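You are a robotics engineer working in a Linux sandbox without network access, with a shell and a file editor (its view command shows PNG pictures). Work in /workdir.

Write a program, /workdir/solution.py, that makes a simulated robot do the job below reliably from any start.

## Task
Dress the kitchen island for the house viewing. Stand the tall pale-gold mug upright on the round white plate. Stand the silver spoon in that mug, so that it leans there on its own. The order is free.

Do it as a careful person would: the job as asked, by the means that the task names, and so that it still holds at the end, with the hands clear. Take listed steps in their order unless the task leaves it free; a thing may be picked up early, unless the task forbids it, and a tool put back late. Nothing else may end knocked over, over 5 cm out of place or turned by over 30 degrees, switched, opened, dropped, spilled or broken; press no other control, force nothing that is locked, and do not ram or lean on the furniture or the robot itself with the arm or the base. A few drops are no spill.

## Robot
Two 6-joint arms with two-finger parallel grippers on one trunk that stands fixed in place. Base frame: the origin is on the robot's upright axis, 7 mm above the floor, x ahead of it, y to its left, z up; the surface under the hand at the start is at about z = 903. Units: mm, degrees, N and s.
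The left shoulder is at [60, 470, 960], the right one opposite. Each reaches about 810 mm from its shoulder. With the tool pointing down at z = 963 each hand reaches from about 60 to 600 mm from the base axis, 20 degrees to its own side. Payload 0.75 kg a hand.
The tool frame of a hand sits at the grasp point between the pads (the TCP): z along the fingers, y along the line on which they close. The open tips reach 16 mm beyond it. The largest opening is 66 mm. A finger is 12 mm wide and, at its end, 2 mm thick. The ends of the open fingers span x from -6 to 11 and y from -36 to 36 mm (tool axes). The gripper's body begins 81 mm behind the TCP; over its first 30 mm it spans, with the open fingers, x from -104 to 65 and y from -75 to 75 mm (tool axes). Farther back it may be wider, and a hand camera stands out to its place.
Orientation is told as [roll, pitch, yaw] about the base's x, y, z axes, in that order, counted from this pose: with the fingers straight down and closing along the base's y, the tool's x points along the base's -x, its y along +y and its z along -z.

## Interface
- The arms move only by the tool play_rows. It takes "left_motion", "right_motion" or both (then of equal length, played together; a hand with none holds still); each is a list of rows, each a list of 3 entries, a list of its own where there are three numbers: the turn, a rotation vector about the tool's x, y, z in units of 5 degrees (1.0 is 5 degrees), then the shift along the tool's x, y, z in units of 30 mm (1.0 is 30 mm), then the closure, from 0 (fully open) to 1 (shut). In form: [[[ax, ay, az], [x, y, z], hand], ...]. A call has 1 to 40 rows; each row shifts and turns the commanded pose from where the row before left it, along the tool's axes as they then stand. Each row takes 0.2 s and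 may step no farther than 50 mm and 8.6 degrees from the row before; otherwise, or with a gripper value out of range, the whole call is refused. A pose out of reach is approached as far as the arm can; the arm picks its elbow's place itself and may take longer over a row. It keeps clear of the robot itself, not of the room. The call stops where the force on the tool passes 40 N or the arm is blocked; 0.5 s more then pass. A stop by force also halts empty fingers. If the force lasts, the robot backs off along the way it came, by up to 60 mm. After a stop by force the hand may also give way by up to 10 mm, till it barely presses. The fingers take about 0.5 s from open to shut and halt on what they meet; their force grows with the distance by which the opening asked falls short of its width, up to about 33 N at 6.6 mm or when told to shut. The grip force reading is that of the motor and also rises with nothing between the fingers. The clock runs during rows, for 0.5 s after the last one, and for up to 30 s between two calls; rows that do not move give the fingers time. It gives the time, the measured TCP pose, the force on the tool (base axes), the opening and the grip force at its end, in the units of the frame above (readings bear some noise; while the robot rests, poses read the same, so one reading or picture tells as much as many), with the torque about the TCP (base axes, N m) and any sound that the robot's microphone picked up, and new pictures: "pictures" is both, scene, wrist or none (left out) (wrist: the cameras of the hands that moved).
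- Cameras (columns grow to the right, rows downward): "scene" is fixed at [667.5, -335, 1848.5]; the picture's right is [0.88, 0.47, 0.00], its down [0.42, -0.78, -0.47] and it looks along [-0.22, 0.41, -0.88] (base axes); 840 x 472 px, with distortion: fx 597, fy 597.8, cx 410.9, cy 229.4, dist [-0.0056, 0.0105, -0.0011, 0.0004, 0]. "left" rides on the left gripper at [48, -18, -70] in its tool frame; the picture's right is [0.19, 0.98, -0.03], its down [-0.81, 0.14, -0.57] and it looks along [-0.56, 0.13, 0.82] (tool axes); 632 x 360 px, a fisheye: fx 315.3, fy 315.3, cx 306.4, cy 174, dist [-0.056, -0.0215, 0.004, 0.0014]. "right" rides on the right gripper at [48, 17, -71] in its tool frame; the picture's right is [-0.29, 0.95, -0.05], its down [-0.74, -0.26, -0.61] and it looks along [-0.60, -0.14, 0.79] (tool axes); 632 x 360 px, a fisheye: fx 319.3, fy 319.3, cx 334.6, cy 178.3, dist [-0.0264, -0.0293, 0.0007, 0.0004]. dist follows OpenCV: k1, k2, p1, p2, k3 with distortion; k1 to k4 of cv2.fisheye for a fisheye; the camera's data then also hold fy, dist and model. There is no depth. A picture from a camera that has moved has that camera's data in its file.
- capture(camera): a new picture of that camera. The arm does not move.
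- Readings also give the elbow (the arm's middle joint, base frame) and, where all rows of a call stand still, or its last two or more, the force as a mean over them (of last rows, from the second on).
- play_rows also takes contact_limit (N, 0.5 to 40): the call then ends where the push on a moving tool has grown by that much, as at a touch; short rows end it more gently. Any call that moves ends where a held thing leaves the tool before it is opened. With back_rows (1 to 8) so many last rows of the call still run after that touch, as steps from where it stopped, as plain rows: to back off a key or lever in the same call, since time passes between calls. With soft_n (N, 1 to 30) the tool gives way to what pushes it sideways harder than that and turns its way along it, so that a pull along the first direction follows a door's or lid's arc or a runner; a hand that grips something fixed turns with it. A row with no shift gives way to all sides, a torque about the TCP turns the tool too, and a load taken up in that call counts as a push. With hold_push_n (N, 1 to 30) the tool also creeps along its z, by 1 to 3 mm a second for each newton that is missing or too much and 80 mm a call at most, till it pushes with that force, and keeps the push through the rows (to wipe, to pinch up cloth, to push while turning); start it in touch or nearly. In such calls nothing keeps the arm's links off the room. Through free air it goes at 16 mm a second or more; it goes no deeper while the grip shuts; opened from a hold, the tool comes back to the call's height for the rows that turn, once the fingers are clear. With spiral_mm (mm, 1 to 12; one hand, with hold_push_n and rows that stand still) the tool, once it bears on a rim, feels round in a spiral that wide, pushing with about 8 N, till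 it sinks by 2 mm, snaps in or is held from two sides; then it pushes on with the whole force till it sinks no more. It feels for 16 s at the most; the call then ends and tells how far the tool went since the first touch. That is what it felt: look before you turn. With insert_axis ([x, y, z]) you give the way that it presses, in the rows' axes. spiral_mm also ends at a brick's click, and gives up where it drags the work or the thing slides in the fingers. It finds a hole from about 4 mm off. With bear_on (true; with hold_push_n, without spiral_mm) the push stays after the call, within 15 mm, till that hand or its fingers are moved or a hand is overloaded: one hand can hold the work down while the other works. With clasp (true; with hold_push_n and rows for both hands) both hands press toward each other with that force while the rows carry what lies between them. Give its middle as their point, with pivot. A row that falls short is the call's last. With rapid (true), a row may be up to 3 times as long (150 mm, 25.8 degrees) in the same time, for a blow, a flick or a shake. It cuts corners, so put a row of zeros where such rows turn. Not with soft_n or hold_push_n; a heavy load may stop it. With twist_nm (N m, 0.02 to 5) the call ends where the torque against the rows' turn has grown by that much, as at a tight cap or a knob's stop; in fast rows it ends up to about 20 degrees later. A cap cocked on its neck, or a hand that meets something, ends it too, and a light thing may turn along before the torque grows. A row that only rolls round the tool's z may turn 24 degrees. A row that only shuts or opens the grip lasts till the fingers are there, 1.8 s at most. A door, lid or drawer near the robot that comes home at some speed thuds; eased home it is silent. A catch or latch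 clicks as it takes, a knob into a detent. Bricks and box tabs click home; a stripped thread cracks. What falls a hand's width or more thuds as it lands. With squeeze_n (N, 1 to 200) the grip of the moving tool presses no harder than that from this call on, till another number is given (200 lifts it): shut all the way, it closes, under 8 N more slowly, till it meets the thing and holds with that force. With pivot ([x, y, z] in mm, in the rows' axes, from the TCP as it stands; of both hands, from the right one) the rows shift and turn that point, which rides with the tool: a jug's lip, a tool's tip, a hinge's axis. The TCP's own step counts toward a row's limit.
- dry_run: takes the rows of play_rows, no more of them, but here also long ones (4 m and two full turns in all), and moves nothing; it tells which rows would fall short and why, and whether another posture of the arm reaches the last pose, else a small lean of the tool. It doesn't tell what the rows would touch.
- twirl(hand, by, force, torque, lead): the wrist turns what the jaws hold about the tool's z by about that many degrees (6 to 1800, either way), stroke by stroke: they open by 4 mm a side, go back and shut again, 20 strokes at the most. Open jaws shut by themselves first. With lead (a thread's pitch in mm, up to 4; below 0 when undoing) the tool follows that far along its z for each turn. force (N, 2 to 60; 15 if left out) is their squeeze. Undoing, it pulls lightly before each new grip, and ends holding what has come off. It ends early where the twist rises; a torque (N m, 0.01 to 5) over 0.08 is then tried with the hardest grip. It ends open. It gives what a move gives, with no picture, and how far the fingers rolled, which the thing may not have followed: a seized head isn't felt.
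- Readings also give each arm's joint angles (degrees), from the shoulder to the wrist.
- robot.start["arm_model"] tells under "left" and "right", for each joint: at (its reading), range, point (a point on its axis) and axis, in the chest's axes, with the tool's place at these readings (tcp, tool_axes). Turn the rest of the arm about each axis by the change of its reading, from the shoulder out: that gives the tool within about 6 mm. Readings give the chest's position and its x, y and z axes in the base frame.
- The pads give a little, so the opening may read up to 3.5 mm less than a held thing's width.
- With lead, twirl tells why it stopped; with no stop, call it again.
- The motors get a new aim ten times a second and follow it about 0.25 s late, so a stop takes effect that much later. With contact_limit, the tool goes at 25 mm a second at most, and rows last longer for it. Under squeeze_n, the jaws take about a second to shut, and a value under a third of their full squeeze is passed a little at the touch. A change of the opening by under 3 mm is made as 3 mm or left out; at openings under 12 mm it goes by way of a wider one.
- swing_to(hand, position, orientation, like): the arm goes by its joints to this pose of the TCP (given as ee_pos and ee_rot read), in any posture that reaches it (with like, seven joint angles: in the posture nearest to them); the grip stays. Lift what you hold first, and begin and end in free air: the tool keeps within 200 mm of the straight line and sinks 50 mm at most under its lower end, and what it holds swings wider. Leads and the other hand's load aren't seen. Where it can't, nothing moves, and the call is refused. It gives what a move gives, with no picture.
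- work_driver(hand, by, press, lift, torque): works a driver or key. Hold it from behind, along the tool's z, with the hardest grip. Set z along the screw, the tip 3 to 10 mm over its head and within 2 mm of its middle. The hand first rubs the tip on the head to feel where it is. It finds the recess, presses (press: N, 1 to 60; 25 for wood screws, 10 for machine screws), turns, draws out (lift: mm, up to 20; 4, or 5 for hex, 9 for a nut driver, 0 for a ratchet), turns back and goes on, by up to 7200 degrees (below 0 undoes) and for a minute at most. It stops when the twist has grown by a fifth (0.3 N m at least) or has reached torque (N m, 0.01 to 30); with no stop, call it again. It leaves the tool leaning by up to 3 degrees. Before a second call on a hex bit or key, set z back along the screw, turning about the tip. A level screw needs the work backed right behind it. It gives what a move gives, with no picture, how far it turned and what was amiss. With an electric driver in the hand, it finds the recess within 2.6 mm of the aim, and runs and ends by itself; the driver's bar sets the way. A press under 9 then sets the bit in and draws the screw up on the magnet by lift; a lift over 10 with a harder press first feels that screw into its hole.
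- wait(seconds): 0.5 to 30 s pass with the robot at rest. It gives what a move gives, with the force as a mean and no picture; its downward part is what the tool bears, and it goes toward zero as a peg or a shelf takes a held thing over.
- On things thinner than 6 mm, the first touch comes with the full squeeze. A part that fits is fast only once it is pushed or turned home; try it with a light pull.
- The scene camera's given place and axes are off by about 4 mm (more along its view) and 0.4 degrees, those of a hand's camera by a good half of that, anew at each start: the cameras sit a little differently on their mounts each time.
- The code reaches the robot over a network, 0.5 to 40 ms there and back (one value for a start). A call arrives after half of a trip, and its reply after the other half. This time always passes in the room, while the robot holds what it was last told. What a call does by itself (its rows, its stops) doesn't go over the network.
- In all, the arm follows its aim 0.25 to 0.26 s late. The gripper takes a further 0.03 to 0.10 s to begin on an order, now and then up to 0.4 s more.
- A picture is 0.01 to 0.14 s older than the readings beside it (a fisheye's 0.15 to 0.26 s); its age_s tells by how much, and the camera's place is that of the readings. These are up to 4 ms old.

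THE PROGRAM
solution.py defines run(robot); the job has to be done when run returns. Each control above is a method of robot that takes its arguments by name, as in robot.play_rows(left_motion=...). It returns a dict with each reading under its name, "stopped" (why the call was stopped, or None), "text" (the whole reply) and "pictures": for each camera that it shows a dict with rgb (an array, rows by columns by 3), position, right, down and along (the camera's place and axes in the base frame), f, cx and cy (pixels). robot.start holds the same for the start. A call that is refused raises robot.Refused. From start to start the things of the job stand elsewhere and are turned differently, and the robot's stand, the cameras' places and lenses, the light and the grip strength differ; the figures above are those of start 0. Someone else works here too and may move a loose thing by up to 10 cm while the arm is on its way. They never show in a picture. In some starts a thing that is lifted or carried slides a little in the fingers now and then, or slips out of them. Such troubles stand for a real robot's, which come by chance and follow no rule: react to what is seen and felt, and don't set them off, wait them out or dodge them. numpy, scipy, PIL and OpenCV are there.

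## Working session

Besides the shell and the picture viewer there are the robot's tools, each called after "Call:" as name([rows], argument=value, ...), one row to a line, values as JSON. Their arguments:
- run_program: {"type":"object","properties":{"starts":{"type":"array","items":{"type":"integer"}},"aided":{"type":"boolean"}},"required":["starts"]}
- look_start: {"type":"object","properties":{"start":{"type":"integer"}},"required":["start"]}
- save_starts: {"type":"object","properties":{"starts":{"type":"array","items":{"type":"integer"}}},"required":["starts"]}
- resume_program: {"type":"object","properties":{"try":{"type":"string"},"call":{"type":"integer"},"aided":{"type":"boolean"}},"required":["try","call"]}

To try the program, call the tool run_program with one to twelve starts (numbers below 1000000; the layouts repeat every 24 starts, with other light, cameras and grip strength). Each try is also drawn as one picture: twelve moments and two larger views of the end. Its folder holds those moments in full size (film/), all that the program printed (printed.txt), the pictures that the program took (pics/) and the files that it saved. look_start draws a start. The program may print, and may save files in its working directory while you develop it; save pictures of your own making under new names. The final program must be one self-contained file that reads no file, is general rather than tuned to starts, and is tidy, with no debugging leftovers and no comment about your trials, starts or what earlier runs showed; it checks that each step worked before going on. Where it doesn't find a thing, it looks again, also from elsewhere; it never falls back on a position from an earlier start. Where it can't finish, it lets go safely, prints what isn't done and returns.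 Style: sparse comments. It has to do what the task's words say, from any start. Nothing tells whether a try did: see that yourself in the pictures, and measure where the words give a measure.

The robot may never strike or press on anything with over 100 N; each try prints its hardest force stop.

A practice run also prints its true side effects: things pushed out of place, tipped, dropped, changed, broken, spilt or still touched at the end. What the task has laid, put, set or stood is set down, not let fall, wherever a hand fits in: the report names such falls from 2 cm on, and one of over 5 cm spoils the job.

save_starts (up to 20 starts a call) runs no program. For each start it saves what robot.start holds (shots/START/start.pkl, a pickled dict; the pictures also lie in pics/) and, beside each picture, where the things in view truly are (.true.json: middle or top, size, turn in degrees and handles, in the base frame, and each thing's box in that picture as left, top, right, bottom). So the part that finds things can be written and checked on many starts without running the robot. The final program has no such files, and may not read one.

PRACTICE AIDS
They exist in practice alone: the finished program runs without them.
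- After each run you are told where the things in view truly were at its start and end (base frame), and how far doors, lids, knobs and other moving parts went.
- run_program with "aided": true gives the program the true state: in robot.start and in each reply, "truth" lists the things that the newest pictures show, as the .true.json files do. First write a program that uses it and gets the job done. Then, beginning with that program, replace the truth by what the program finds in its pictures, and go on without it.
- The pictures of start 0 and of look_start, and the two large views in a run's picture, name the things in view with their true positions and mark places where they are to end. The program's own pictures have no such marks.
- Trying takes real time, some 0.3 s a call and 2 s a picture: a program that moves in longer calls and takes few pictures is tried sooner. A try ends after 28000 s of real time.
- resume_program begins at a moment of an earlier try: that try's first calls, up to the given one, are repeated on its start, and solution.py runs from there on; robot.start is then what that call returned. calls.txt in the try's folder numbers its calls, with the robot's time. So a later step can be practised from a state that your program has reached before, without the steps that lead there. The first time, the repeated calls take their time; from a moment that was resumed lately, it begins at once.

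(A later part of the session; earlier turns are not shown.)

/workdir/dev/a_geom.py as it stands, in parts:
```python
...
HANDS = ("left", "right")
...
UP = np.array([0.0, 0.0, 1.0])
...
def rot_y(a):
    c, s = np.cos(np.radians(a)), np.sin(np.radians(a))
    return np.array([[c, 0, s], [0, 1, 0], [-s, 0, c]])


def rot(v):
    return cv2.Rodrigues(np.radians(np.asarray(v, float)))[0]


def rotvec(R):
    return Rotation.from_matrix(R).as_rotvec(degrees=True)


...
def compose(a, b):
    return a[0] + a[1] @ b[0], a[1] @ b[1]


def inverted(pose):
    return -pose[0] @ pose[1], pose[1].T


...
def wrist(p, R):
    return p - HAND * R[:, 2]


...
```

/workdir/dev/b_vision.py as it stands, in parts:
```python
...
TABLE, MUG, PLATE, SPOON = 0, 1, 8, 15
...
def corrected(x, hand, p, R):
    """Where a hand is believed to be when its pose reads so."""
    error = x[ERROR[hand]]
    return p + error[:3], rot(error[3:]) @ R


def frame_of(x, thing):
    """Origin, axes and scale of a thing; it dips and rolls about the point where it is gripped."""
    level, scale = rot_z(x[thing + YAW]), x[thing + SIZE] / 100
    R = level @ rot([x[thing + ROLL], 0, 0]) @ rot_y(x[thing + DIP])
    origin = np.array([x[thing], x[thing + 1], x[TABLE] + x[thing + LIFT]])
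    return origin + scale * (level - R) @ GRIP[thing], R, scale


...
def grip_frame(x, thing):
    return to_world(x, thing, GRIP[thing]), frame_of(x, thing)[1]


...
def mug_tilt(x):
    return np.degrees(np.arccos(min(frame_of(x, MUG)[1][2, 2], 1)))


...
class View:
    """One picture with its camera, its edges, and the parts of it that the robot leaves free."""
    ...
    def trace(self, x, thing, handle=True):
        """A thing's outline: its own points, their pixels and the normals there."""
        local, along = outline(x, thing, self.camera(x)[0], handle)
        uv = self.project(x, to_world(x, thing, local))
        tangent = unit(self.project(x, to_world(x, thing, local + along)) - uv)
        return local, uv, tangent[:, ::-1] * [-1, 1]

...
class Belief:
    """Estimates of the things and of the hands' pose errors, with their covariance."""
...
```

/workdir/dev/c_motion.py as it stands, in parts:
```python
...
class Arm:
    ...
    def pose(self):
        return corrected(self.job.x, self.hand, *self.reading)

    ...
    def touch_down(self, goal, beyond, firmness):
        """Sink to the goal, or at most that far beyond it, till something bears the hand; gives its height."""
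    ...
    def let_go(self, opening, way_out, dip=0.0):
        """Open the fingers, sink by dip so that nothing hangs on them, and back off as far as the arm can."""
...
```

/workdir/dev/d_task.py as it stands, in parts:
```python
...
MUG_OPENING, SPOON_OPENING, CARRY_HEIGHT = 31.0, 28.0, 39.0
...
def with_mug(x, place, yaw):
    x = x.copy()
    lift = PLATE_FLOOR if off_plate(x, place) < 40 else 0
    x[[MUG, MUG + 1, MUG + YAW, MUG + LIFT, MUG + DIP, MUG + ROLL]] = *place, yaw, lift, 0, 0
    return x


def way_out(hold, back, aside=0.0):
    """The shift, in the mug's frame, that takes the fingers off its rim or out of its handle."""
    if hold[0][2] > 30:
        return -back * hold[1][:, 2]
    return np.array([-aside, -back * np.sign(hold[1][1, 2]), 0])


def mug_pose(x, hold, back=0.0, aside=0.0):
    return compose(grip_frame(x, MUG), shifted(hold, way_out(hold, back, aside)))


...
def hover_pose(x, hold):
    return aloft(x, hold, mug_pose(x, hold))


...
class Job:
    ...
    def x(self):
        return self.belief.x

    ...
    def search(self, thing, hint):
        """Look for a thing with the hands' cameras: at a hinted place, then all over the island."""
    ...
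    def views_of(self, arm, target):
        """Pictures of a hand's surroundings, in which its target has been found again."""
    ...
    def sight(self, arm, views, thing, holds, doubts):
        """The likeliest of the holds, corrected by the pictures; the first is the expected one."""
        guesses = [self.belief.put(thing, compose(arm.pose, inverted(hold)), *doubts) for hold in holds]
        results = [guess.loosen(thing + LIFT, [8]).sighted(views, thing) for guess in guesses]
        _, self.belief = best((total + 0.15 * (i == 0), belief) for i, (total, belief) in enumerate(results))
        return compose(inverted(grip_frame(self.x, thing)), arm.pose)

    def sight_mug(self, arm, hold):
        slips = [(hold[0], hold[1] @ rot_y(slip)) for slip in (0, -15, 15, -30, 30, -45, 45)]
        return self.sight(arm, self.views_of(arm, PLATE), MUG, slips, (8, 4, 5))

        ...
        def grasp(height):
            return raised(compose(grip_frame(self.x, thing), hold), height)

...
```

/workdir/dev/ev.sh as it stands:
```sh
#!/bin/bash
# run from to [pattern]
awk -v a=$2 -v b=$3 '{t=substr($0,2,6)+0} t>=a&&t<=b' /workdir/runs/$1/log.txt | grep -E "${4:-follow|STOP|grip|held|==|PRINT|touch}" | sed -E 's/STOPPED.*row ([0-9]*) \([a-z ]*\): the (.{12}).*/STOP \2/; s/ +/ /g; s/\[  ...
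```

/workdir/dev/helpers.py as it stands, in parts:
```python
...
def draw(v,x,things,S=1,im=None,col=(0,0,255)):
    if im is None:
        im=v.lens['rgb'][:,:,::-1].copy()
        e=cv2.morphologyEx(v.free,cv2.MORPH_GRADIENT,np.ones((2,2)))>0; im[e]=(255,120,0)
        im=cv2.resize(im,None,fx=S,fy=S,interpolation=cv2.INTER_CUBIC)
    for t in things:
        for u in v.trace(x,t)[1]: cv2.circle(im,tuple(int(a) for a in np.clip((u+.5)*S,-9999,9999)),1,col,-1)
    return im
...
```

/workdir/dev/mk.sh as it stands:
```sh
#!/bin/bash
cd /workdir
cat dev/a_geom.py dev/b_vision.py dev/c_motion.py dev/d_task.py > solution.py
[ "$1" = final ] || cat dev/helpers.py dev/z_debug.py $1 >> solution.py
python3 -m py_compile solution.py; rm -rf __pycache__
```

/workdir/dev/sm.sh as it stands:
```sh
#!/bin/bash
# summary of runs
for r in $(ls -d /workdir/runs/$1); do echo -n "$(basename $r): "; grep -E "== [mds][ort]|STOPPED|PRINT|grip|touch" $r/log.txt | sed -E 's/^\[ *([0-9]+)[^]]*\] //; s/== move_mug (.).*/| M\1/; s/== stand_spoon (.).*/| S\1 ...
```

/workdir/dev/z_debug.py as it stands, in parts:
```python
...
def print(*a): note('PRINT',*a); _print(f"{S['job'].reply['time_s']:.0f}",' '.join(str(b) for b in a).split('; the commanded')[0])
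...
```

```bash
cd /workdir; cat > /tmp/e.py <<'EOF'
import sys
sys.path.insert(0,'dev'); from ed import sub
sub('d',
("MUG_OPENING, SPOON_OPENING, CARRY_HEIGHT = 31.0, 28.0, 39.0", "MUG_OPENING, SPOON_OPENING, CARRY_HEIGHT, WRIST_HEIGHT = 31.0, 28.0, 39.0, 62.0"),
('''def aloft(x, hold, pose):''', '''def standing_pose(x, hold):
    """As mug_pose, but tilted about the mug's foot where a slip would bring the wrist down on the island."""
    (p, R), foot = mug_pose(x, hold), frame_of(x, MUG)[0]
    lever, lack = wrist(p, R) - foot, max(x[TABLE] + WRIST_HEIGHT - wrist(p, R)[2], 0)
    turn = rot(np.degrees(lack * np.cross(lever, UP) / (lever[:2] @ lever[:2] + 1)))
    return foot + turn @ (p - foot), turn @ R


def aloft(x, hold, pose):'''),
("    return aloft(x, hold, mug_pose(x, hold))", "    return aloft(x, hold, standing_pose(x, hold))"),
('''    def sight_mug(self, arm, hold):
        slips = [(hold[0], hold[1] @ rot_y(slip)) for slip in (0, -15, 15, -30, 30, -45, 45)]
        return self.sight(arm, self.views_of(arm, PLATE), MUG, slips, (8, 4, 5))
''', '''    def sight_mug(self, arm, grasp, hold):
        slips = [(grasp[0], grasp[1] @ rot_y(slip)) for slip in (0, -15, 15, -30, 30, -45, 45)]
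        return self.sight(arm, self.views_of(arm, PLATE), MUG, [hold] * (hold is not grasp) + slips, (8, 4, 5))
'''),
("hold = self.sight_mug(arm, grasp)", "hold = self.sight_mug(arm, grasp, hold)"),
('''            if np.linalg.norm(miss) < 11 and mug_tilt(self.x) < 7:''',
 '''            tilt = np.degrees(np.linalg.norm((arm.pose[1] - hover_pose(goal, hold)[1]) @ hold[1][2]))
            if np.linalg.norm(miss) < 11 and tilt < 7:'''),
("wrist(*mug_pose(with_mug(held, place, yaw), hold))", "wrist(*standing_pose(with_mug(held, place, yaw), hold))"),
("arm.touch_down(mug_pose(goal, hold), 14, 6.5)", "arm.touch_down(standing_pose(goal, hold), 14, 6.5)"),
('''            arm.let_go(MUG_OPENING, arm.pose[1] @ hold[1].T @ way_out(hold, 110), dip=3 + max(height, 0))''',
 '''            way = arm.pose[1] @ hold[1].T @ way_out(hold, 110)
            arm.let_go(MUG_OPENING, way - min(way[2], 0) * UP, dip=3 + max(height, 0))'''),
)
EOF
python3 /tmp/e.py; dev/mk.sh; grep -n "sight" dev/z_debug.py
```

```text
47:def a_sight(j,hold,arm,views,th,holds,doubts):
58:hook(Job,'sight_hand',after=a_hand)
59:hook(Job,'sight',after=a_sight)
```

Call:
run_program(starts=[21,138,107,112], aided=true)

```text
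start 21: the program ran to its end; ended at 493 s after 145 calls; force stops 0; side effects: none; picture: runs/059_start21/film.png
truly, at the start (base frame, mm): latte mug middle [480.0, 66.0, 978.0], turned 92.0 degrees; side plate top [662.0, -141.0, 910.0], turned -171.0 degrees; spoon middle [494.0, -320.0, 913.0], turned 92.0 degrees; side plate middle [662.0, -141.0, 914.0], turned -171.0 degrees
truly, at the end (base frame, mm): latte mug middle [654.0, -142.0, 984.0], turned 15.0 degrees; side plate top [662.0, -141.0, 910.0], turned -172.0 degrees; spoon middle [655.0, -146.0, 1007.0], turned 141.0 degrees; gold mug top [638.0, -146.0, 917.0], turned 15.0 degrees
truly, parts that move: middle island unit drawer slides from 0 (shut) to 475 (open) mm: 0 at the start, 0 to 0 on the way, 0 at the end
61 Setback: the mug is not where it was
265 Setback: stopped in row 10 (right hand): the held thing left the tool
430 Setback: the things cannot be brought together
448 Setback: the things cannot be brought together
465 Setback: the things cannot be brought together
482 Setback: the things cannot be brought together
493 Not done: the mug does not stand on the plate
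t 492.8 calls 145 views 35

start 138: the program ran to its end; ended at 450 s after 143 calls; force stops 15, the hardest at 40 N; side effects: gold mug tipped; side plate was pushed out of place; picture: runs/059_start138/film.png
truly, at the start (base frame, mm): latte mug middle [528.0, 57.0, 975.0], turned 86.0 degrees; side plate top [678.0, -226.0, 911.0], turned -61.0 degrees; spoon middle [502.0, -328.0, 913.0], turned 86.0 degrees; gold mug top [526.0, 42.0, 911.0], turned 86.0 degrees; side plate middle [678.0, -226.0, 915.0], turned -61.0 degrees
truly, at the end (base frame, mm): latte mug middle [620.0, -205.0, 940.0], turned 90.0 degrees; side plate top [620.0, -214.0, 911.0], turned -28.0 degrees; spoon middle [502.0, -328.0, 913.0], turned 86.0 degrees; gold mug top [558.0, -224.0, 939.0], turned 90.0 degrees; far island unit drawer middle [486.0, -687.0, 782.0], slid to 0.0 (shut 0.0, open 475.0)
truly, parts that move: middle island unit drawer slides from 0 (shut) to 475 (open) mm: 0 at the start, 0 to 0 on the way, 0 at the end; near island unit drawer slides from 0 (shut) to 475 (open) mm: 0 at the start, 0 to 0 on the way, 0 at the end; far island unit drawer slides from 0 (shut) to 475 (open) mm: 0 at the start, 0 to 0 on the way, 0 at the end
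74 Setback: the mug is not where it was
423 Setback: the right hand does not get to its place
442 Setback: the things cannot be brought together
442 Setback: the things cannot be brought together
442 Setback: the things cannot be brought together
442 Setback: the things cannot be brought together
442 Not done: the mug does not stand on the plate; the spoon is not seen in the mug
t 441.5 calls 143 views 29

start 107: the program ran to its end; ended at 667 s after 205 calls; force stops 0; side effects: none; picture: runs/059_start107/film.png
truly, at the start (base frame, mm): latte mug middle [555.0, 162.0, 978.0], turned 84.0 degrees; side plate top [687.0, -128.0, 912.0], turned -88.0 degrees; spoon middle [513.0, -222.0, 914.0], turned 84.0 degrees; middle island unit drawer middle [542.0, -29.0, 783.0], slid to 0.0 (shut 0.0, open 475.0)
truly, at the end (base frame, mm): latte mug middle [674.0, -118.0, 985.0], turned 109.0 degrees; side plate top [687.0, -128.0, 912.0], turned -88.0 degrees; spoon middle [697.0, -126.0, 1007.0], turned -180.0 degrees; gold mug top [679.0, -134.0, 919.0], turned 109.0 degrees
truly, parts that move: middle island unit drawer slides from 0 (shut) to 475 (open) mm: 0 at the start, 0 to 0 on the way, 0 at the end; far island unit drawer slides from 0 (shut) to 475 (open) mm: 0 at the start, 0 to 0 on the way, 0 at the end; near island unit drawer slides from 0 (shut) to 475 (open) mm: 0 at the start, 0 to 0 on the way, 0 at the end
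203 Setback: the mug is not where it was
667 Done.
t 667.0 calls 205 views 45

start 112: the program ran to its end; ended at 304 s after 99 calls; force stops 0; side effects: none; picture: runs/059_start112/film.png
truly, at the start (base frame, mm): latte mug middle [551.0, 182.0, 996.0], turned 84.0 degrees; side plate top [618.0, -4.0, 925.0], turned -8.0 degrees; spoon middle [508.0, -203.0, 928.0], turned 84.0 degrees; side plate middle [618.0, -4.0, 929.0], turned -8.0 degrees; middle island unit drawer middle [537.0, -11.0, 796.0], slid to 0.0 (shut 0.0, open 475.0)
truly, at the end (base frame, mm): latte mug middle [622.0, 15.0, 1002.0], turned 74.0 degrees; side plate top [618.0, -4.0, 925.0], turned -8.0 degrees; spoon middle [611.0, -28.0, 1028.0], turned 67.0 degrees; gold mug top [617.0, -2.0, 932.0], turned 74.0 degrees
truly, parts that move: middle island unit drawer slides from 0 (shut) to 475 (open) mm: 0 at the start, 0 to 0 on the way, 0 at the end
304 Done.
t 303.9 calls 99 views 25
```

```bash
cd /workdir; dev/sm.sh '059*'; dev/ev.sh 059_start138 60 445 | cut -c1-200 | head -150
```

```text
059_start107: | Ml t0 w9.7 h-1 t0 | Mr t0 <the mug moved> | Ml t0 w9.7 h-1 t0 | Mr t0 w9.4 h-8 t0 | Sr h8 w9.4 t0 <Done.> 
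059_start112: | Ml t0 w10.1 h0 t0 | Sr h5 w4.4 t0 <Done.> 
059_start138: | Ml t0 <the mug moved> | Ml t0 w9.0 h2 t2 | Mr t0 w8.8 15xSTOP40 h-29 t82 <the right hand does not get to its place> 4x<the things cannot be brought together> <Not done: the mug does not stand on the plate; the> 
059_start21: | Ml t85 <the mug moved> | Mr t85 w5.9 h-1 t0 | Sr h2 w8.8 STOP r held thing left the tool t0 <r held > | Sr h2 w8.6 t1 4x<the things cannot be brought together> <Not done: the mug does not stand on the plate> 
[60 #12] r [217 -147 1203] miss [-3 1 7] [0 -1 0] F [2 1 -3] w 65 q [69 -14 82 -9 82 14] L [1 -1 -2 -6.]
[62 #14] l [439 105 996] miss [-0 -1 2] [-0 -0 0] F [-9 12 0] w 65 q [-61 16 104 84 50 -112] L [7 2 -2 -5.]
[65 #16] l [480 116 997] miss [-0 1 0] [-0 -0 0] F [-10 12 0] w 65 q [-55 18 101 85 45 -110] L [4 0 0 0.]
[66 #18] grip left 66 65 0 mug[570 41 975] y84 t0 z905
[67 #19] l [479 118 994] miss [-0 1 -0] [0 0 -0] F [0 -3 5] w 65 q [-55 18 102 85 45 -110] L [2 0 3 0.]
[69 #20] l [457 119 994] miss [2 -0 -4] [0 0 0] F [10 -14 -4] w 65 q [-57 17 105 86 47 -113] L [4 6 0 -1.]
[73 #21] l [369 126 994] miss [1 -2 -1] [0 -0 -0] F [7 -14 -5] w 65 q [-69 9 115 83 56 -119] L [7 12 -3 -3.]
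[73 #21] PRINT Setback: the mug is not where it was
[73 #21] == survey
[83 #23] l [270 690 1150.] miss [-1 -3 11] [1 -2 -0] F [4 2 -4] w 65 q [49 -16 88 -4 96 23] L [-1 -3 -4 -6.]
[92 #24] r [270 -690 1150.] miss [0 -2 -6] [1 -0 -0] F [-0 2 -0] w 65 q [-50 -13 89 5 96 -23] L [8 2 4 -2.]
[100 #26] l [427 116 1107] miss [-0 0 -8] [1 0 0] F [-12 12 -8] w 65 q [-45 10 73 3 67 -5] L [6 0 -4 -5.]
[100 #27] == move_mug left (array([-0 , 7.2, 6]), array([[-0 , 1 , 0],
[115 #28] l [428 89 997] miss [-0 3 -7] [1 0 0] F [-2 1 3] w 65 q [-62 17 104 85 49 -112] L [9 2 -1 -2.]
[123 #29] r [271 -176 1080] miss [-1 1 3] [-0 -0 0] F [8 9 6] w 65 q [59 -23 117 -10 46 16] L [7 1 0 -4.]
[125 #31] l [483 92 996] miss [-0 -1 2] [-0 -0 -0] F [-10 13 0] w 65 q [-56 21 97 85 44 -109] L [9 2 -3 -6.]
[127 #33] l [525 102 997] miss [-1 1 0] [-0 -0 0] F [-12 12 0] w 65 q [-50 23 93 85 39 -105] L [7 1 -1 -2.]
[129 #35] grip left 31 31 0 mug[570 41 975] y84 t0 z905
[131 #36] l [548 99 997] miss [0 0 0] [-0 -0 -0] F [-13 11 0] w 31 q [-48 26 87 82 37 -101] L [6 0 -1 -1.] mug[570 41 975] y84 t0 z905
[133 #38] l [570 96 997] miss [-1 0 0] [0 0 -0] F [-14 12 -0] w 31 q [-46 29 83 80 36 -97] L [3 -1 1 3.] mug[570 41 975] y84 t0 z905
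[135 #39] grip left 0 9 33 mug[570 42 975] y84 t0 z904
[138 #40] l [570 96 1042] miss [1 -2 -12] [1 0 -0] F [0 0 -12] w 9 q [-46 28 78 71 37 -85] L [8 11 0 2.] mug[572 41 1005] y84 t1 z934
[140 #41] l [570 96 1042] miss [0 0 -1] [0 0 0] F [10 -10 -7] w 9 q [-46 27 78 70 38 -85] L [9 12 0 2.] mug[572 44 1017] y85 t0 z947
[142 #42] l [539 74 1036] miss [2 1 0] [-0 -0 0] F [-12 19 -4] w 9 q [-52 29 74 70 50 -89] L [9 12 0 2.] mug[549 23 1015] y91 t1 z944
[144 #43] l [499 54 1036] miss [-0 -1 -0] [-0 0 0] F [-10 20 -5] w 9 q [-59 32 69 68 63 -92] L [12 14 -2 -3.] mug[512 3 1014] y98 t1 z944
[146 #44] l [451 39 1036] miss [0 0 -1] [-0 0 0] F [-9 23 -5] w 9 q [-65 35 65 67 75 -95] L [12 14 -2 -2.] mug[472 -9 1014] y105 t1 z943
[146 #46] held mug [91, 91] [471 -23 101 90 39 2 5] err [-5 1 3] slip [-2 -0 -2] [-5 -2 1]
[153 #47] l [453 38 1017] miss [0 0 -0] [0 0 -0] F [2 -0 2] w 9 q [-66 37 68 74 76 -99] L [12 14 -1 -2.] mug[474 -9 994] y104 t6 z919
[154 #48] l [453 38 1013] miss [-0 0 -0] [0 -0 -0] F [2 -4 2] w 9 q [-66 37 68 74 76 -100] L [12 14 -1 -2.] mug[474 -10 991] y104 t6 z916
[155 #49] l [453 38 1009] miss [-0 0 1] [-0 -0 0] F [1 -3 3] w 9 q [-66 38 68 74 76 -101] L [12 14 -1 -2.] mug[474 -9 988] y104 t6 z914
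[157 #50] l [453 38 1005] miss [-0 0 -0] [-0 0 0] F [1 -5 2] w 9 q [-66 38 69 74 75 -102] L [12 14 -1 -2.] mug[473 -9 983] y104 t6 z909
[158 #51] l [453 38 1001] miss [-0 0 0] [-0 -0 -0] F [1 -0 1] w 9 q [-66 38 69 74 75 -102] L [12 14 -1 -2.] mug[473 -10 980] y104 t6 z905
[159 #52] l [453 38 997] miss [-0 0 1] [-0 -0 0] F [-0 4 2] w 9 q [-66 38 69 75 75 -103] L [12 14 -1 -2.] mug[473 -9 977] y104 t6 z903
[161 #53] l [453 38 993] miss [0 1 4] [-0 -1 0] F [2 -7 5] w 9 q [-66 38 70 75 75 -104] L [12 14 -1 -2.] mug[474 -9 977] y104 t5 z903
[162 #54] l [453 38 989] miss [0 0 8] [-0 -1 0] F [-0 -0 6] w 9 q [-66 38 70 75 75 -104] L [12 14 -1 -2.] mug[474 -10 977] y104 t5 z903
[162 #54] touch None 2.3
[165 #55] grip left 31 31 0 mug[480 -6 975] y104 t2 z903
[166 #56] l [454 38 992] miss [1 1 -4] [0 0 0] F [1 -5 5] w 31 q [-66 39 70 76 75 -104] L [6 -1 2 3.] mug[479 -8 975] y105 t1 z904
[168 #57] l [432 34 992] miss [1 0 -5] [0 0 0] F [9 -22 -4] w 31 q [-68 39 71 75 77 -106] L [8 5 1 2.] mug[480 -8 975] y105 t0 z905
[172 #58] l [347 14 992] miss [0 -1 -1] [-0 -0 -0] F [4 -15 -5] w 31 q [-78 37 74 72 85 -110] L [9 7 0 2.] mug[480 -8 975] y105 t0 z905
[172 #58] == survey
[183 #60] l [270 690 1150.] miss [0 -4 7] [0 -1 -0] F [9 8 7] w 65 q [48 -15 88 -4 96 23] L [4 -4 -3 0.]
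[191 #61] r [270 -690 1150.] miss [0 -1 -1] [0 -0 0] F [-6 7 -9] w 65 q [-49 -14 88 5 96 -23] L [8 1 1 -2.]
[201 #64] r [364 -90 1133] miss [-4 -1 9] [0 -1 -0] F [-6 -9 -4] w 65 q [52 13 59 -2 87 4] L [4 -2 -3 -6.]
[201 #65] == move_mug right (array([-0 , 8.1, 4]), array([[-0 , 1 , 0],
[216 #67] r [329 -15 997] miss [-3 2 2] [0 0 0] F [-0 -0 5] w 65 q [79 21 103 -93 61 122] L [0 -5 -2 -6.]
[224 #68] l [221 131 1241] miss [-2 -3 0] [0 -0 0] F [-1 8 -8] w 65 q [-74 -13 78 17 79 -22] L [12 0 -7 -8.]
[227 #70] r [379 7 996] miss [0 -2 0] [-0 -0 -0] F [-6 -14 2] w 65 q [73 26 95 -95 55 122] L [-3 -6 0 -1.]
[229 #72] r [414 32 996] miss [-1 0 -0] [-0 -0 0] F [-7 -15 1] w 65 q [70 32 84 -93 52 117] L [-3 -6 0 -0.]
[231 #74] grip right 31 31 0 mug[480 -8 975] y105 t0 z905
[233 #75] r [437 37 996] miss [0 -0 0] [0 0 -0] F [-8 -17 1] w 31 q [67 34 81 -93 49 115] L [-4 -6 0 0.] mug[480 -8 975] y105 t0 z905
[235 #77] r [457 43 996] miss [-0 0 -0] [-0 0 -0] F [-9 -16 0] w 31 q [66 36 77 -93 47 112] L [-3 -6 0 -1.] mug[480 -8 975] y105 t0 z905
[237 #78] grip right 0 8 32 mug[480 -7 975] y105 t0 z905
[240 #79] r [457 43 1041] miss [1 0 -12] [-0 1 -0] F [0 2 -12] w 8 q [65 34 74 -87 46 104] L [1 2 1 1.] mug[480 -7 1005] y104 t3 z932
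[242 #80] r [457 43 1041] miss [0 1 -0] [0 -0 0] F [2 6 -11] w 8 q [65 33 74 -88 46 104] L [1 3 1 0.] mug[480 -6 1016] y104 t3 z943
[245 #81] r [517 4 1036] miss [-1 -0 2] [0 -0 -0] F [-2 -4 0] w 8 q [58 33 75 -91 42 106] L [0 2 1 1.] mug[536 -48 1014] y101 t3 z941
[247 #82] r [572 -44 1036] miss [0 -0 3] [0 -0 -0] F [-11 -11 -2] w 8 q [50 32 76 -94 36 107] L [-1 1 0 -2.] mug[591 -96 1016] y100 t4 z942
[250 #83] r [620 -98 1036] miss [-0 -0 -4] [-0 0 0] F [-2 -2 -7] w 8 q [42 32 77 -96 31 108] L [0 2 1 0.] mug[635 -151 1007] y96 t5 z932
[253 #84] r [660 -158 1035] miss [0 -0 -2] [-0 0 0] F [3 4 -9] w 8 q [35 32 77 -98 26 109] L [1 3 1 -0.] mug[674 -212 1009] y94 t5 z933
[253 #86] held mug [68, 0] [688 -233 99 90 28 3 -7] err [13 -5 -1] slip [9 3 10] [8 -3 -3]
[257 #87] r [661 -157 1044] miss [0 -0 -1] [-0 0 0] F [1 -0 -11] w 8 q [35 31 73 -82 28 94] L [1 4 1 0.] mug[670 -211 1016] y91 t8 z937
[258 #88] r [656 -150 1045] miss [-0 0 1] [-0 -0 -0] F [-4 -1 -7] w 8 q [36 31 70 -67 30 82] L [1 4 1 0.] mug[660 -202 1016] y90 t13 z934
[258 #90] held mug [72, 10] [679 -224 97 89 34 3 -7] err [19 -6 -3] slip [-0 0 8] [7 -3 -0]
[264 #91] r [656 -151 1054] miss [-0 0 -1] [-0 0 -0] F [-21 -15 -7] w 8 q [35 32 62 -44 36 62] L [3 5 1 -2.] mug[654 -201 1018] y88 t22 z931
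[264 #93] held mug [53, 1] [669 -231 87 89 69 -2 -26] err [23 -13 27] slip [4 7 -24] [26 0 7]
[279 #95] r [665 -160 1028] miss [1 -0 1] [0 -0 0] F [-23 -15 -9] w 8 q [33 40 47 -26 51 44] L [2 5 1 -1.] mug[656 -211 996] y86 t33 z911
[291 #97] r [648 -147 1030] miss [-2 -5 -18] [-2 1 0] F [-1 -1 3] w 8 q [31 48 29 -8 71 24] L [-1 3 -4 -11.] mug[640 -203 978] y100 t45 z895
[293 #98] r [648 -147 1030] miss [-3 -5 -22] [-2 2 0] F [10 4 11] w 8 q [31 48 28 -7 72 23] L [2 4 -9 -16.] mug[639 -204 975] y101 t46 z892
[295 #99] r [648 -147 1030] miss [-6 -4 -21] [-1 3 -0] F [32 17 8] w 8 q [31 48 29 -7 72 25] L [2 2 -12 -25.] mug[633 -202 977] y98 t51 z896
[298 #100] r [648 -147 1030] miss [-5 -2 -28] [-1 3 -0] F [7 1 9] w 8 q [31 48 30 -7 71 25] L [-1 1 -11 -21.] mug[634 -200 969] y100 t57 z889
12x[298 #101] STOP force on the
[354 #113] r [639 -150 994] miss [-3 -1 -14] [-0 1 -0] F [20 12 7] w 8 q [31 48 33 -8 71 25] L [-1 1 -11 -6.] mug[620 -203 951] y93 t82 z891
2x[354 #114] STOP force on the
[362 #116] r [639 -150 990] miss [-1 0 -7] [-0 1 -0] F [21 11 -2] w 8 q [31 48 33 -8 70 26] L [-1 1 -11 -6.] mug[622 -200 952] y93 t82 z890
[362 #117] STOP force on the
[366 #118] r [639 -150 986] miss [-3 0 -5] [-0 0 0] F [31 20 5] w 8 q [31 46 36 -8 68 26] L [-1 1 -11 -6.] mug[621 -201 951] y93 t82 z891
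[369 #119] r [639 -150 982] miss [-3 1 -5] [-0 0 -0] F [18 13 0] w 8 q [31 47 37 -8 68 26] L [-1 1 -11 -6.] mug[621 -200 950] y92 t82 z893
[372 #120] r [639 -150 978] miss [-4 -0 -1] [-0 0 -0] F [-8 -5 -10] w 8 q [31 46 38 -8 67 26] L [-1 1 -11 -6.] mug[620 -202 950] y92 t82 z893
[376 #121] r [639 -150 974] miss [-3 1 -4] [-0 0 0] F [25 17 5] w 8 q [31 46 39 -8 65 26] L [-1 1 -11 -6.] mug[620 -200 948] y91 t82 z896
[379 #122] r [639 -150 970] miss [-2 1 -4] [-0 0 0] F [-5 -2 -3] w 8 q [31 46 40 -8 65 26] L [-1 1 -11 -6.] mug[621 -200 947] y91 t82 z898
[382 #123] r [639 -150 966] miss [-3 2 -6] [-0 0 0] F [11 7 0] w 8 q [32 46 41 -8 64 26] L [-1 1 -11 -6.] mug[620 -200 946] y91 t82 z895
[385 #124] r [639 -150 962] miss [-2 1 -2] [-0 0 0] F [30 19 5] w 8 q [31 46 42 -8 63 26] L [-1 1 -11 -6.] mug[620 -200 946] y90 t82 z895
[388 #125] r [639 -150 958] miss [-3 2 -5] [-0 0 0] F [18 14 7] w 8 q [32 46 43 -8 62 26] L [-1 1 -11 -6.] mug[620 -199 945] y90 t82 z888
[391 #126] r [639 -150 954] miss [-3 2 -8] [-0 0 0] F [23 15 7] w 9 q [32 46 44 -8 61 26] L [-1 1 -11 -6.] mug[620 -199 943] y90 t82 z882
[394 #127] r [639 -150 950] miss [-2 1 -7] [-0 0 0] F [21 14 8] w 9 q [32 46 45 -9 60 26] L [-1 1 -11 -6.] mug[620 -199 942] y89 t82 z879
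[396 #128] r [639 -150 946] miss [-1 1 -4] [-0 -0 0] F [21 14 10] w 9 q [32 46 45 -9 60 27] L [-1 1 -11 -6.] mug[620 -198 942] y88 t82 z879
[399 #129] r [639 -150 942] miss [-1 1 -0] [-0 -0 0] F [22 16 12] w 9 q [32 46 45 -9 59 27] L [-1 1 -11 -6.] mug[620 -198 943] y88 t82 z880
[402 #130] r [639 -150 938] miss [-2 1 3] [-0 -0 0] F [-19 -12 -1] w 9 q [32 45 46 -9 58 27] L [-1 1 -11 -6.] mug[619 -199 943] y88 t82 z880
[405 #131] r [639 -150 934] miss [-0 2 8] [-0 -1 0] F [20 15 17] w 9 q [32 45 46 -9 58 27] L [-1 1 -11 -6.] mug[620 -198 943] y87 t82 z880
[405 #131] touch None -29.7
[406 #132] grip right 31 31 0 mug[623 -210 945] y91 t82 z884
[408 #133] r [638 -148 940] miss [0 -2 2] [-0 -0 -0] F [-6 -4 2] w 31 q [31 45 46 -9 58 27] L [-5 -6 -2 -1.] mug[622 -210 944] y90 t82 z882
[413 #134] r [623 -151 956] miss [1 -1 1] [-0 -0 -0] F [28 16 2] w 31 q [32 41 51 -10 57 29] L [-4 -5 -5 -2.] mug[620 -205 940] y90 t82 z870
[422 #136] r [563 -160 1019] miss [0 1 0] [0 -0 0] F [17 12 2] w 31 q [35 26 65 -11 58 31] L [-4 -5 -5 -2.] mug[620 -205 940] y90 t82 z870
[422 #136] PRINT Setback: the right hand does not get to its place
[422 #136] == survey
[431 #137] l [270 690 1150.] miss [-2 6 2] [-0 -1 0] F [9 9 7] w 65 q [51 -14 88 -5 95 24] L [12 0 -8 -9.]
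[441 #139] r [270 -690 1150.] miss [0 -5 -5] [1 -0 0] F [8 -9 5] w 65 q [-50 -13 89 5 95 -24] L [-0 3 0 0.]
[441 #140] PRINT Setback: the things cannot be brought together
[441 #140] == survey
[441 #141] PRINT Setback: the things cannot be brought together
[441 #141] == survey
[441 #142] PRINT Setback: the things cannot be brought together
[441 #142] == survey
[441 #143] PRINT Setback: the things cannot be brought together
[441 #143] PRINT Not done: the mug does not stand on the plate; the spoon is not seen in the mug
```

View /workdir/runs/059_start138/film.png

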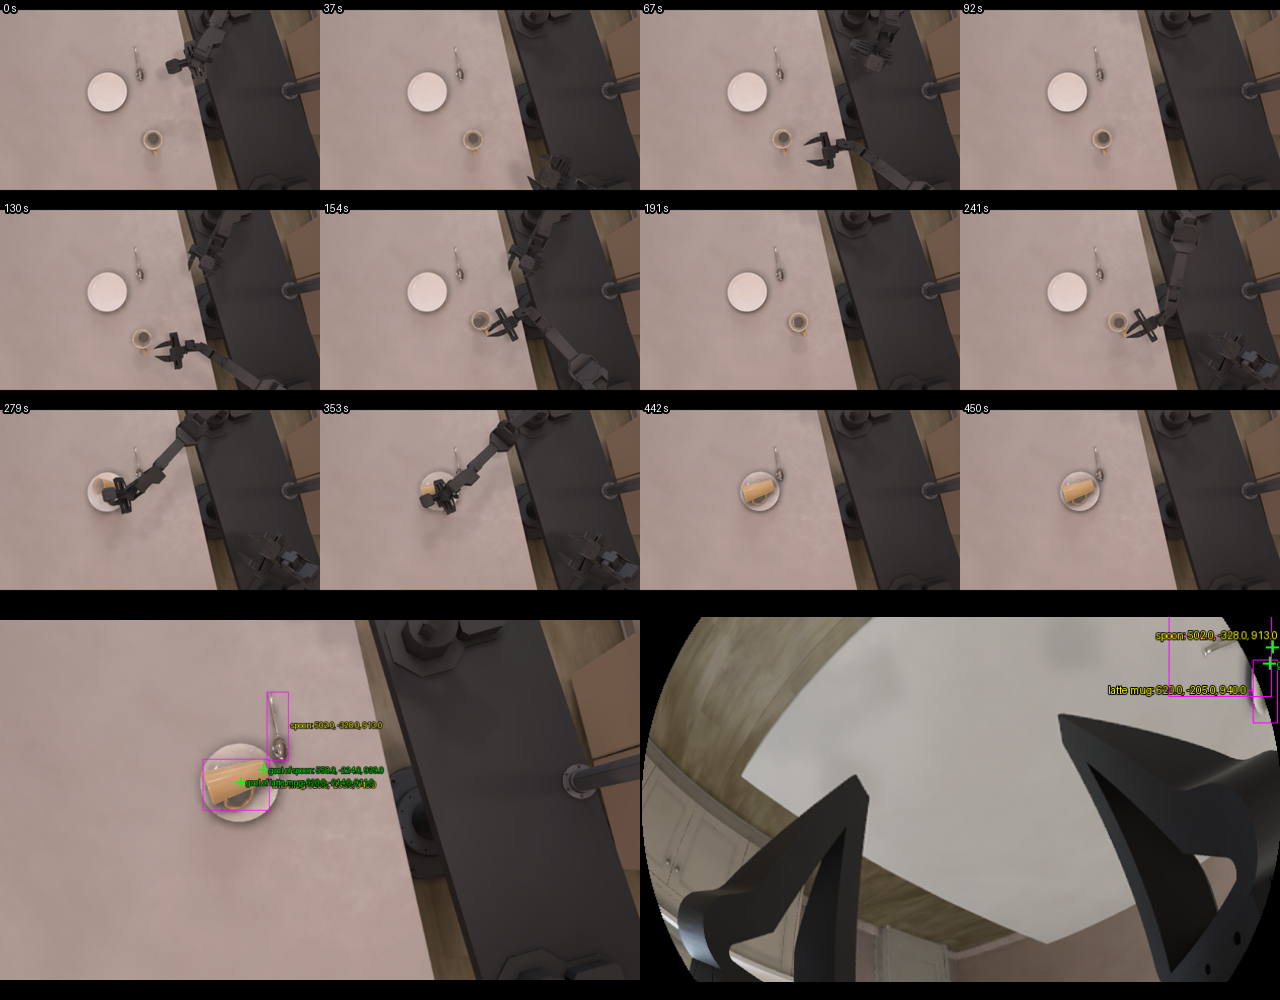

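```bash
cd /workdir; cat dev/crop.py; cat dev/z_debug.py; cat dev/helpers.py; cat dev/vt.py | head -60; python3 - <<'EOF'
import pickle
V=pickle.load(open('runs/059_start138/views.pkl','rb'))
for i,v in enumerate(V):
    print(i, {k:(v[k] if k in('name','t','call','cam') else '') for k in v} if isinstance(v,dict) and i==0 else '', v.get('name'), v.get('t'), v.get('call'))
EOF
```

```text
from vt import *
r=sys.argv[1]; V=pickle.load(open(f'/workdir/runs/{r}/views.pkl','rb')); ims=[]
for i in eval(sys.argv[2]):
    w=V[i]; v=View(w['name'],w['pic'],w['arms'],w['x']); th,x=w['fits'][-1][:2]
    uv=v.trace(x,th)[1]; c=uv.mean(0); h=max(np.ptp(uv,axis=0).max()*.7,45); S=200/h
    im=draw(v,x,(th,),S=S); im=cv2.getRectSubPix(im,(400,400),tuple(float(a) for a in c*S)); cv2.putText(im,f"{i} {w['fits'][-1][2]:.2f}",(5,390),0,.7,(0,255,255),2); ims.append(im)
cv2.imwrite('/tmp/o.png',tile(ims,4))

import pickle, time, traceback
LOG=[]; VIEWS=[]; S={'truth':{}, 'job':None}
def note(*a):
    LOG.append(f"[{S['job'].reply['time_s'] if S['job'] else 0:6.1f} #{S.get('n',0)}] "+' '.join(str(b) for b in a))
class Spy:
    def __init__(s,r): s.r=r; s.start=r.start; s.Refused=r.Refused
    def __getattr__(s,k):
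        def f(**kw):
            rep=getattr(s.r,k)(**kw); S['n']=S.get('n',0)+1
            if rep.get('truth') is not None: S['truth']=rep['truth']
            if rep.get('stopped'): note('STOPPED',rep['stopped'])
            for l in rep.get('text','').split('\n'):
                if any(w in l for w in ('sound','thud','heard','reach','clear')): note('TEXT',l[:200])
            return rep
        return f
def tr(th):
    T=S['truth']; T=T['things'] if isinstance(T,dict) and T else T
    c=[t for t in T if t['name']=={MUG:'latte mug',PLATE:'side plate',SPOON:'spoon'}[th] and 'centre' in t]
    return f"{NAMES[th]}{np.int_(c[0]['centre'])} y{c[0]['yaw']:.0f} t{c[0]['tilt']} z{c[0]['foot_top_z'][0]:.0f}" if c else ''
def hook(cls,name,before=None,after=None):
    if not hasattr(cls,name): return
    f=getattr(cls,name)
    def g(self,*a,**k):
        if before: before(self,*a,**k)
        r=f(self,*a,**k)
        if after: after(self,r,*a,**k)
        return r
    setattr(cls,name,g)
def a_view(j,v,cam):
    S['job']=j
    VIEWS.append(dict(v=v,name=cam,pic=v.lens,arms={h:(*a.reading,a.width) for h,a in j.arms.items()},x=j.x.copy(),cov=j.belief.cov.copy(),truth=S['truth'],fits=[],by=traceback.extract_stack()[-3].name,im=draw(v,j.x,())))
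    v.k=len(VIEWS)-1; S['v']=v; note('view',v.k,cam,VIEWS[-1]['by'],tr(MUG),tr(SPOON),tr(PLATE))
hook(Belief,'refined',after=lambda b,r,v,*a,**k: setattr(r,'v',v))
hook(Belief,'with_handle',after=lambda b,r,v,*a,**k: setattr(r,'v',v))
def a_accept(j,ok,b,th,*a,**k):
    v=getattr(b,'v',S['v']); t=true_thing(S['truth'],th) if len(S['truth']) else None
    VIEWS[v.k]['fits'].append((th,b.x.copy(),b.score,ok)); draw(v,b.x,(th,),im=VIEWS[v.k]['im'],col=(0,200,0) if ok else (0,0,255))
    if b.x[th]>-1000: note('   fit',NAMES[th],round(b.score,2),'OK' if ok else 'NO',b.x[th:th+7],'tab',round(b.x[0],1),'err',None if t is None else (b.x[th:th+4]-t[:4]),'hand',b.x[ERROR[v.name]] if v.name in ERROR else '')
def a_follow(arm,r,poses,*a,**k):
    note('follow',arm.hand,len(poses),poses[-1][0],'miss',arm.pose[0]-poses[-1][0],rotvec(arm.pose[1]@poses[-1][1].T),'F',np.array(arm.job.reply[arm.hand+'_wrist_force']),'w',arm.width,'q',np.int_(inverse(arm.hand,*arm.reading)),'L',np.round(arm.learnt[:,1:3].T.ravel(),2)*10//1,*((tr(MUG),tr(SPOON)) if arm.opening<45 else ()))
hook(Job,'run',before=lambda j: S.update(job=j)); hook(Job,'view',after=a_view); hook(Job,'accept',after=a_accept); hook(Arm,'follow',after=a_follow)
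hook(Arm,'grip',after=lambda arm,r,o,*a,**k: note('grip',arm.hand,o,arm.width,arm.job.reply[arm.hand+'_finger_force'],tr(MUG),tr(SPOON)))
hook(Arm,'touch_down',after=lambda arm,r,g,*a,**k: note('touch',None,round(arm.pose[0][2]-g[0][2],1)))
for n in ('survey','move_mug','stand_spoon','drag'):
    hook(Job,n,before=lambda j,*a,n=n,**k: note('==',n,*[getattr(b,'hand',b[MUG:MUG+5] if isinstance(b,np.ndarray) else b) for b in a]))
def a_sight(j,hold,arm,views,th,holds,doubts):
    T=S['truth']; T=T['things'] if isinstance(T,dict) and T else T; t=true_thing(T,th) if len(T) else None; sc=[]
    for w in VIEWS[-len(views):]:
        v=w['v'].masking(j.x,HANDS); draw(v,j.x,(th,),im=w['im'],col=(255,0,255)); sc.append(round(j.belief.copy().loosen(th,[1,1]).refined(v,th,j.x).score*100)); w['fits'].append((th,j.x.copy(),sc[-1]/100,True))
    c=[a['centre'] for a in T if a['name']=={MUG:'latte mug',SPOON:'spoon'}[th]]
    note('   held',NAMES[th],sc,j.x[th:th+7],'err',to_world(j.x,th,[-65,0,10] if th==SPOON else [19,0,77])-c[0] if c else None,'slip',hold[0]-holds[0][0],rotvec(hold[1]@holds[0][1].T))
def a_hand(j,r,arm,views):
    sc=[]
    for w in VIEWS[-len(views):]:
        v=w['v'].masking(j.x,[j.other(arm).hand]); draw(v,j.x,(FINGERS,),im=w['im'],col=(0,255,255)); sc.append(round(j.belief.copy().loosen(FINGERS,[1,1]).refined(v,FINGERS,j.x).score*100))
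    note('   held hand',sc,j.x[ERROR[arm.hand]],'off axis',np.hypot(*to_local(j.x,MUG,arm.pose[0]+arm.pose[1]@SPOON_PINCH)[:2]).round())
hook(Job,'sight_hand',after=a_hand)
hook(Job,'sight',after=a_sight)
hook(Job,'look_into_mug',after=lambda j,b,h,vo: (note('   leaning',round(b.score,2)),b.score>.2 and draw(S['v'],b.x,(SPOON,),im=VIEWS[-1]['im'],col=(255,0,255))))
hook(Job,'survey',after=lambda j,r: note('   state lies',j.spoon_lies,'in',j.spoon_in,'off',round(off_plate(j.x,j.x[1:3]),1)))
_print=print
def print(*a): note('PRINT',*a); _print(f"{S['job'].reply['time_s']:.0f}",' '.join(str(b) for b in a).split('; the commanded')[0])
_run=run
def run(robot):
    try: _run(Spy(robot))
    except Exception as e: _print("CRASH",repr(e),[(f.name,f.line[:70]) for f in traceback.extract_tb(e.__traceback__) if f.name!="g"][-3:])
    _print('t',S['job'].reply['time_s'],'calls',S['n'],'views',len(VIEWS))
    open('log.txt','w').write('\n'.join(LOG)+'\n')
    for i,v in enumerate(VIEWS):
        im=v.pop('im'); v.pop('v'); cv2.putText(im,f"{i} {v['name']} {v['by']} "+' '.join(f'{f[2]:.2f}' for f in v['fits']),(5,im.shape[0]-8),0,.7,(0,255,255),2); cv2.imwrite(f'o{i:02d}.jpg',im)
    pickle.dump(VIEWS,open('views.pkl','wb'))
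np.set_printoptions(precision=1,suppress=True,linewidth=200)
def arms_of(r): return {h:(np.array(r[h+'_ee_pos']),Rotation.from_euler('xyz',r[h+'_ee_rot'],degrees=True).as_matrix()@TOOL_DOWN,r[h+'_width']) for h in HANDS}
def draw(v,x,things,S=1,im=None,col=(0,0,255)):
    if im is None:
        im=v.lens['rgb'][:,:,::-1].copy()
        e=cv2.morphologyEx(v.free,cv2.MORPH_GRADIENT,np.ones((2,2)))>0; im[e]=(255,120,0)
        im=cv2.resize(im,None,fx=S,fy=S,interpolation=cv2.INTER_CUBIC)
    for t in things:
        for u in v.trace(x,t)[1]: cv2.circle(im,tuple(int(a) for a in np.clip((u+.5)*S,-9999,9999)),1,col,-1)
    return im
def true_thing(T,th):
    if isinstance(T,dict): T=T['things']
    c=[t for t in T if t['name']=={MUG:'latte mug',PLATE:'side plate',SPOON:'spoon'}[th]]
    if not c: return None
    m=c[0]
    if th==MUG: return np.r_[(np.array(m['centre'])-heading(m['yaw'])*(m['size'][0]-m['size'][1])/2)[:2],m['yaw'],m['size'][2]/1.54,m['foot_top_z'][0],m['tilt'],0]
    if th==PLATE: return np.r_[m.get('top',m.get('centre'))[:2],0,m['size'][0]*(100.3/118 if 'top' in m else .496),0,0,0]
    return np.r_[(np.array(m['centre'])+heading(m['yaw'])*m['size'][0]*65/200)[:2],m['yaw'],m['size'][0]/2,m['foot_top_z'][0],m['tilt'],0]
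def truth(T):
    a=[true_thing(T,t) for t in (MUG,PLATE,SPOON)]; z=a[0][4]
    for t in a: t[4:]=0
    return np.r_[z,np.concatenate(a)]
import sys,pickle,json,time
sys.path.insert(0,'/workdir/dev')
exec(open('/workdir/dev/a_geom.py').read()+open('/workdir/dev/b_vision.py').read()+open('/workdir/dev/c_motion.py').read()+open('/workdir/dev/d_task.py').read())
exec(open('/workdir/dev/helpers.py').read())
from tools import tile
0 {'name': 'scene', 'pic': '', 'arms': '', 'x': '', 'cov': '', 'truth': '', 'fits': '', 'by': ''} scene None None
1  left None None
2  left None None
3  left None None
4  left None None
5  scene None None
6  left None None
7  left None None
8  left None None
9  left None None
10  left None None
11  scene None None
12  right None None
13  scene None None
14  right None None
15  right None None
16  right None None
17  right None None
18  right None None
19  scene None None
20  left None None
21  scene None None
22  left None None
23  scene None None
24  left None None
25  scene None None
26  scene None None
27  scene None None
28  scene None None
```

```bash
cd /workdir/dev; cat > /tmp/v.py <<'EOF'
import sys; sys.path.insert(0,'/workdir/dev')
from vt import *
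V=pickle.load(open('/workdir/runs/059_start138/views.pkl','rb')); ims=[]
for i in (19,21,23):
    w=V[i]; v=View(w['name'],w['pic'],w['arms'],w['x']); th,x=w['fits'][-1][:2]
    uv=v.trace(x,th)[1]; c=uv.mean(0); S=3.5
    im=draw(v,x,(th,),S=S); ims.append(cv2.getRectSubPix(im,(420,400),tuple(float(a) for a in c*S)))
a=np.hstack(ims); b=np.hstack([cv2.imread(f'/workdir/runs/059_start138/o{i}.jpg')[:,:630] for i in (20,22)])
cv2.imwrite('/tmp/o.png',np.vstack([a,b]))
EOF
python3 /tmp/v.py
```

```text
(no output)
```

View /tmp/o.png

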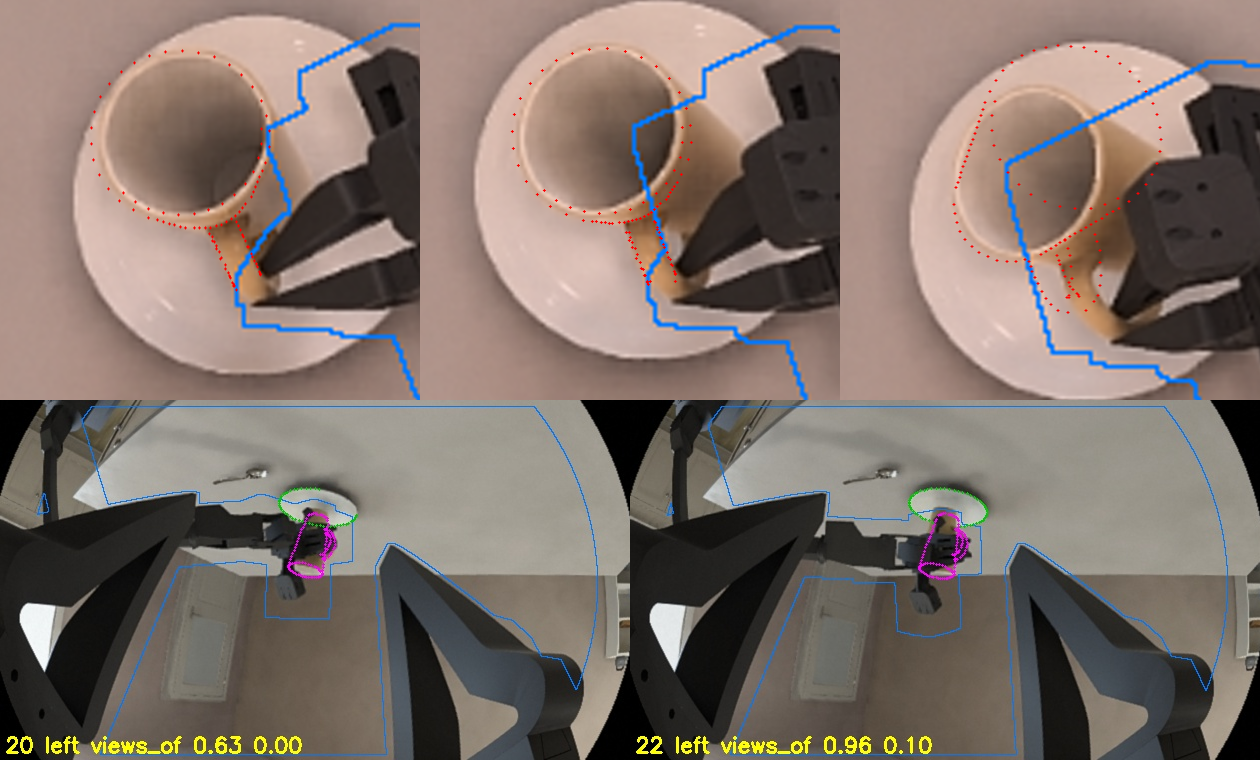

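```bash
cd /workdir/dev; cat > t26.py <<'EOF'
# offline held-mug sighting
from vt import *
import glob,re,os
np.set_printoptions(precision=0,suppress=True,linewidth=200)
def cases():
    out=[]
    for d in sorted(glob.glob('/workdir/runs/0[3-9]*')):
        if not os.path.exists(d+'/views.pkl') or d.split('/')[-1][:3]=='058': continue
        L=open(d+'/log.txt').read().split('\n'); V=None; vs=[]; grasp=None
        for l in L:
            m=re.search(r'\] view (\d+) (\w+) (\S+)',l)
            if m:
                if m[2]=='scene': vs=[]
                vs.append(int(m[1]))
            if '== move_mug' in l: grasp=None
            if 'held mug' in l and 'slip' in l:
                V=V or pickle.load(open(d+'/views.pkl','rb'))
                W=[V[i] for i in vs]
                if len(W[0]['x'])<34 or len(W)>2: continue
                a,b=[np.array(s.split(),float) for s in re.findall(r'\[([^\]]*)\]',l.split('slip')[1])]
                def pad(x):
                    y=Belief().x; y[:len(x)]=x; return y
                x=pad(W[-1]['fits'][-1][1]); cov=Belief().cov; n=len(W[0]['cov']); cov[:n,:n]=W[0]['cov']
                hand=[h for h in HANDS if W[0]['arms'][h][2]<20]
                if not hand: continue
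                hand=hand[0]
                pose=corrected(x,hand,*W[0]['arms'][hand][:2]); hold=compose(inverted(grip_frame(x,MUG)),pose)
                if grasp is None: grasp=(hold[0]-a,rot(-b)@hold[1])
                T=W[0]['truth']; T=T['things'] if isinstance(T,dict) and T else T
                t=[t for t in T if t['name']=='latte mug']
                out.append(dict(run=d.split('/')[-1],vs=vs,W=[{k:w[k] for k in('name','pic','arms')} for w in W],x0=pad(W[0]['x']),cov=cov,x=x,hand=hand,grasp=grasp,hold=hold,t=t[0] if t else None,sc=re.search(r'mug (\[[^\]]*\])',l)[1]))
    return out
if __name__=='__main__':
    C=cases(); pickle.dump(C,open('/tmp/held.pkl','wb')); print(len(C))
    for c in C:
        s=rotvec(c['grasp'][1].T@c['hold'][1])
        if abs(s).max()>7.5: print(c['run'],c['vs'],c['sc'],'rim' if c['grasp'][0][2]>30 else 'handle',s,'tilt',round(mug_tilt(c['x'])),c['t'] and c['t']['tilt'])
EOF
OMP_NUM_THREADS=1 python3 t26.py
```

```text
65
053_start129 [9, 10] [74, 75] rim [-2. 16. -9.] tilt 17 18
053_start129 [11, 12] [75, 76] rim [-1. 17. -9.] tilt 0 1
057_start130 [11, 12] [85, 77] handle [  4. -11.  -3.] tilt 13 15
057_start130 [13, 14] [89, 80] handle [  3. -13.  -6.] tilt 4 4
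057_start136 [12, 13] [94, 83] rim [ 6. 11.  4.] tilt 10 11
057_start136 [14, 15] [92, 81] rim [ 6. 11.  5.] tilt 1 1
057_start137 [16, 17] [55, 85] handle [ 8. -1. -2.] tilt 2 3
057_start138 [14, 15] [77, 17] handle [  5. -10.  -6.] tilt 12 18
057_start138 [16, 17] [68, 11] handle [11. -3. -2.] tilt 8 5
057_start138 [18, 19] [62, 0] handle [13.  3.  1.] tilt 6 13
059_start107 [28, 29] [79, 0] handle [ 2.  6. -9.] tilt 7 8
059_start107 [30, 31] [83, 0] handle [ 2.  6. -9.] tilt 0 1
059_start138 [19, 20] [68, 0] handle [2. 8. 4.] tilt 8 5
059_start138 [21, 22] [72, 10] handle [ 2. 16.  7.] tilt 9 13
059_start138 [23, 24] [53, 1] handle [-4. 43.  3.] tilt 26 22
```

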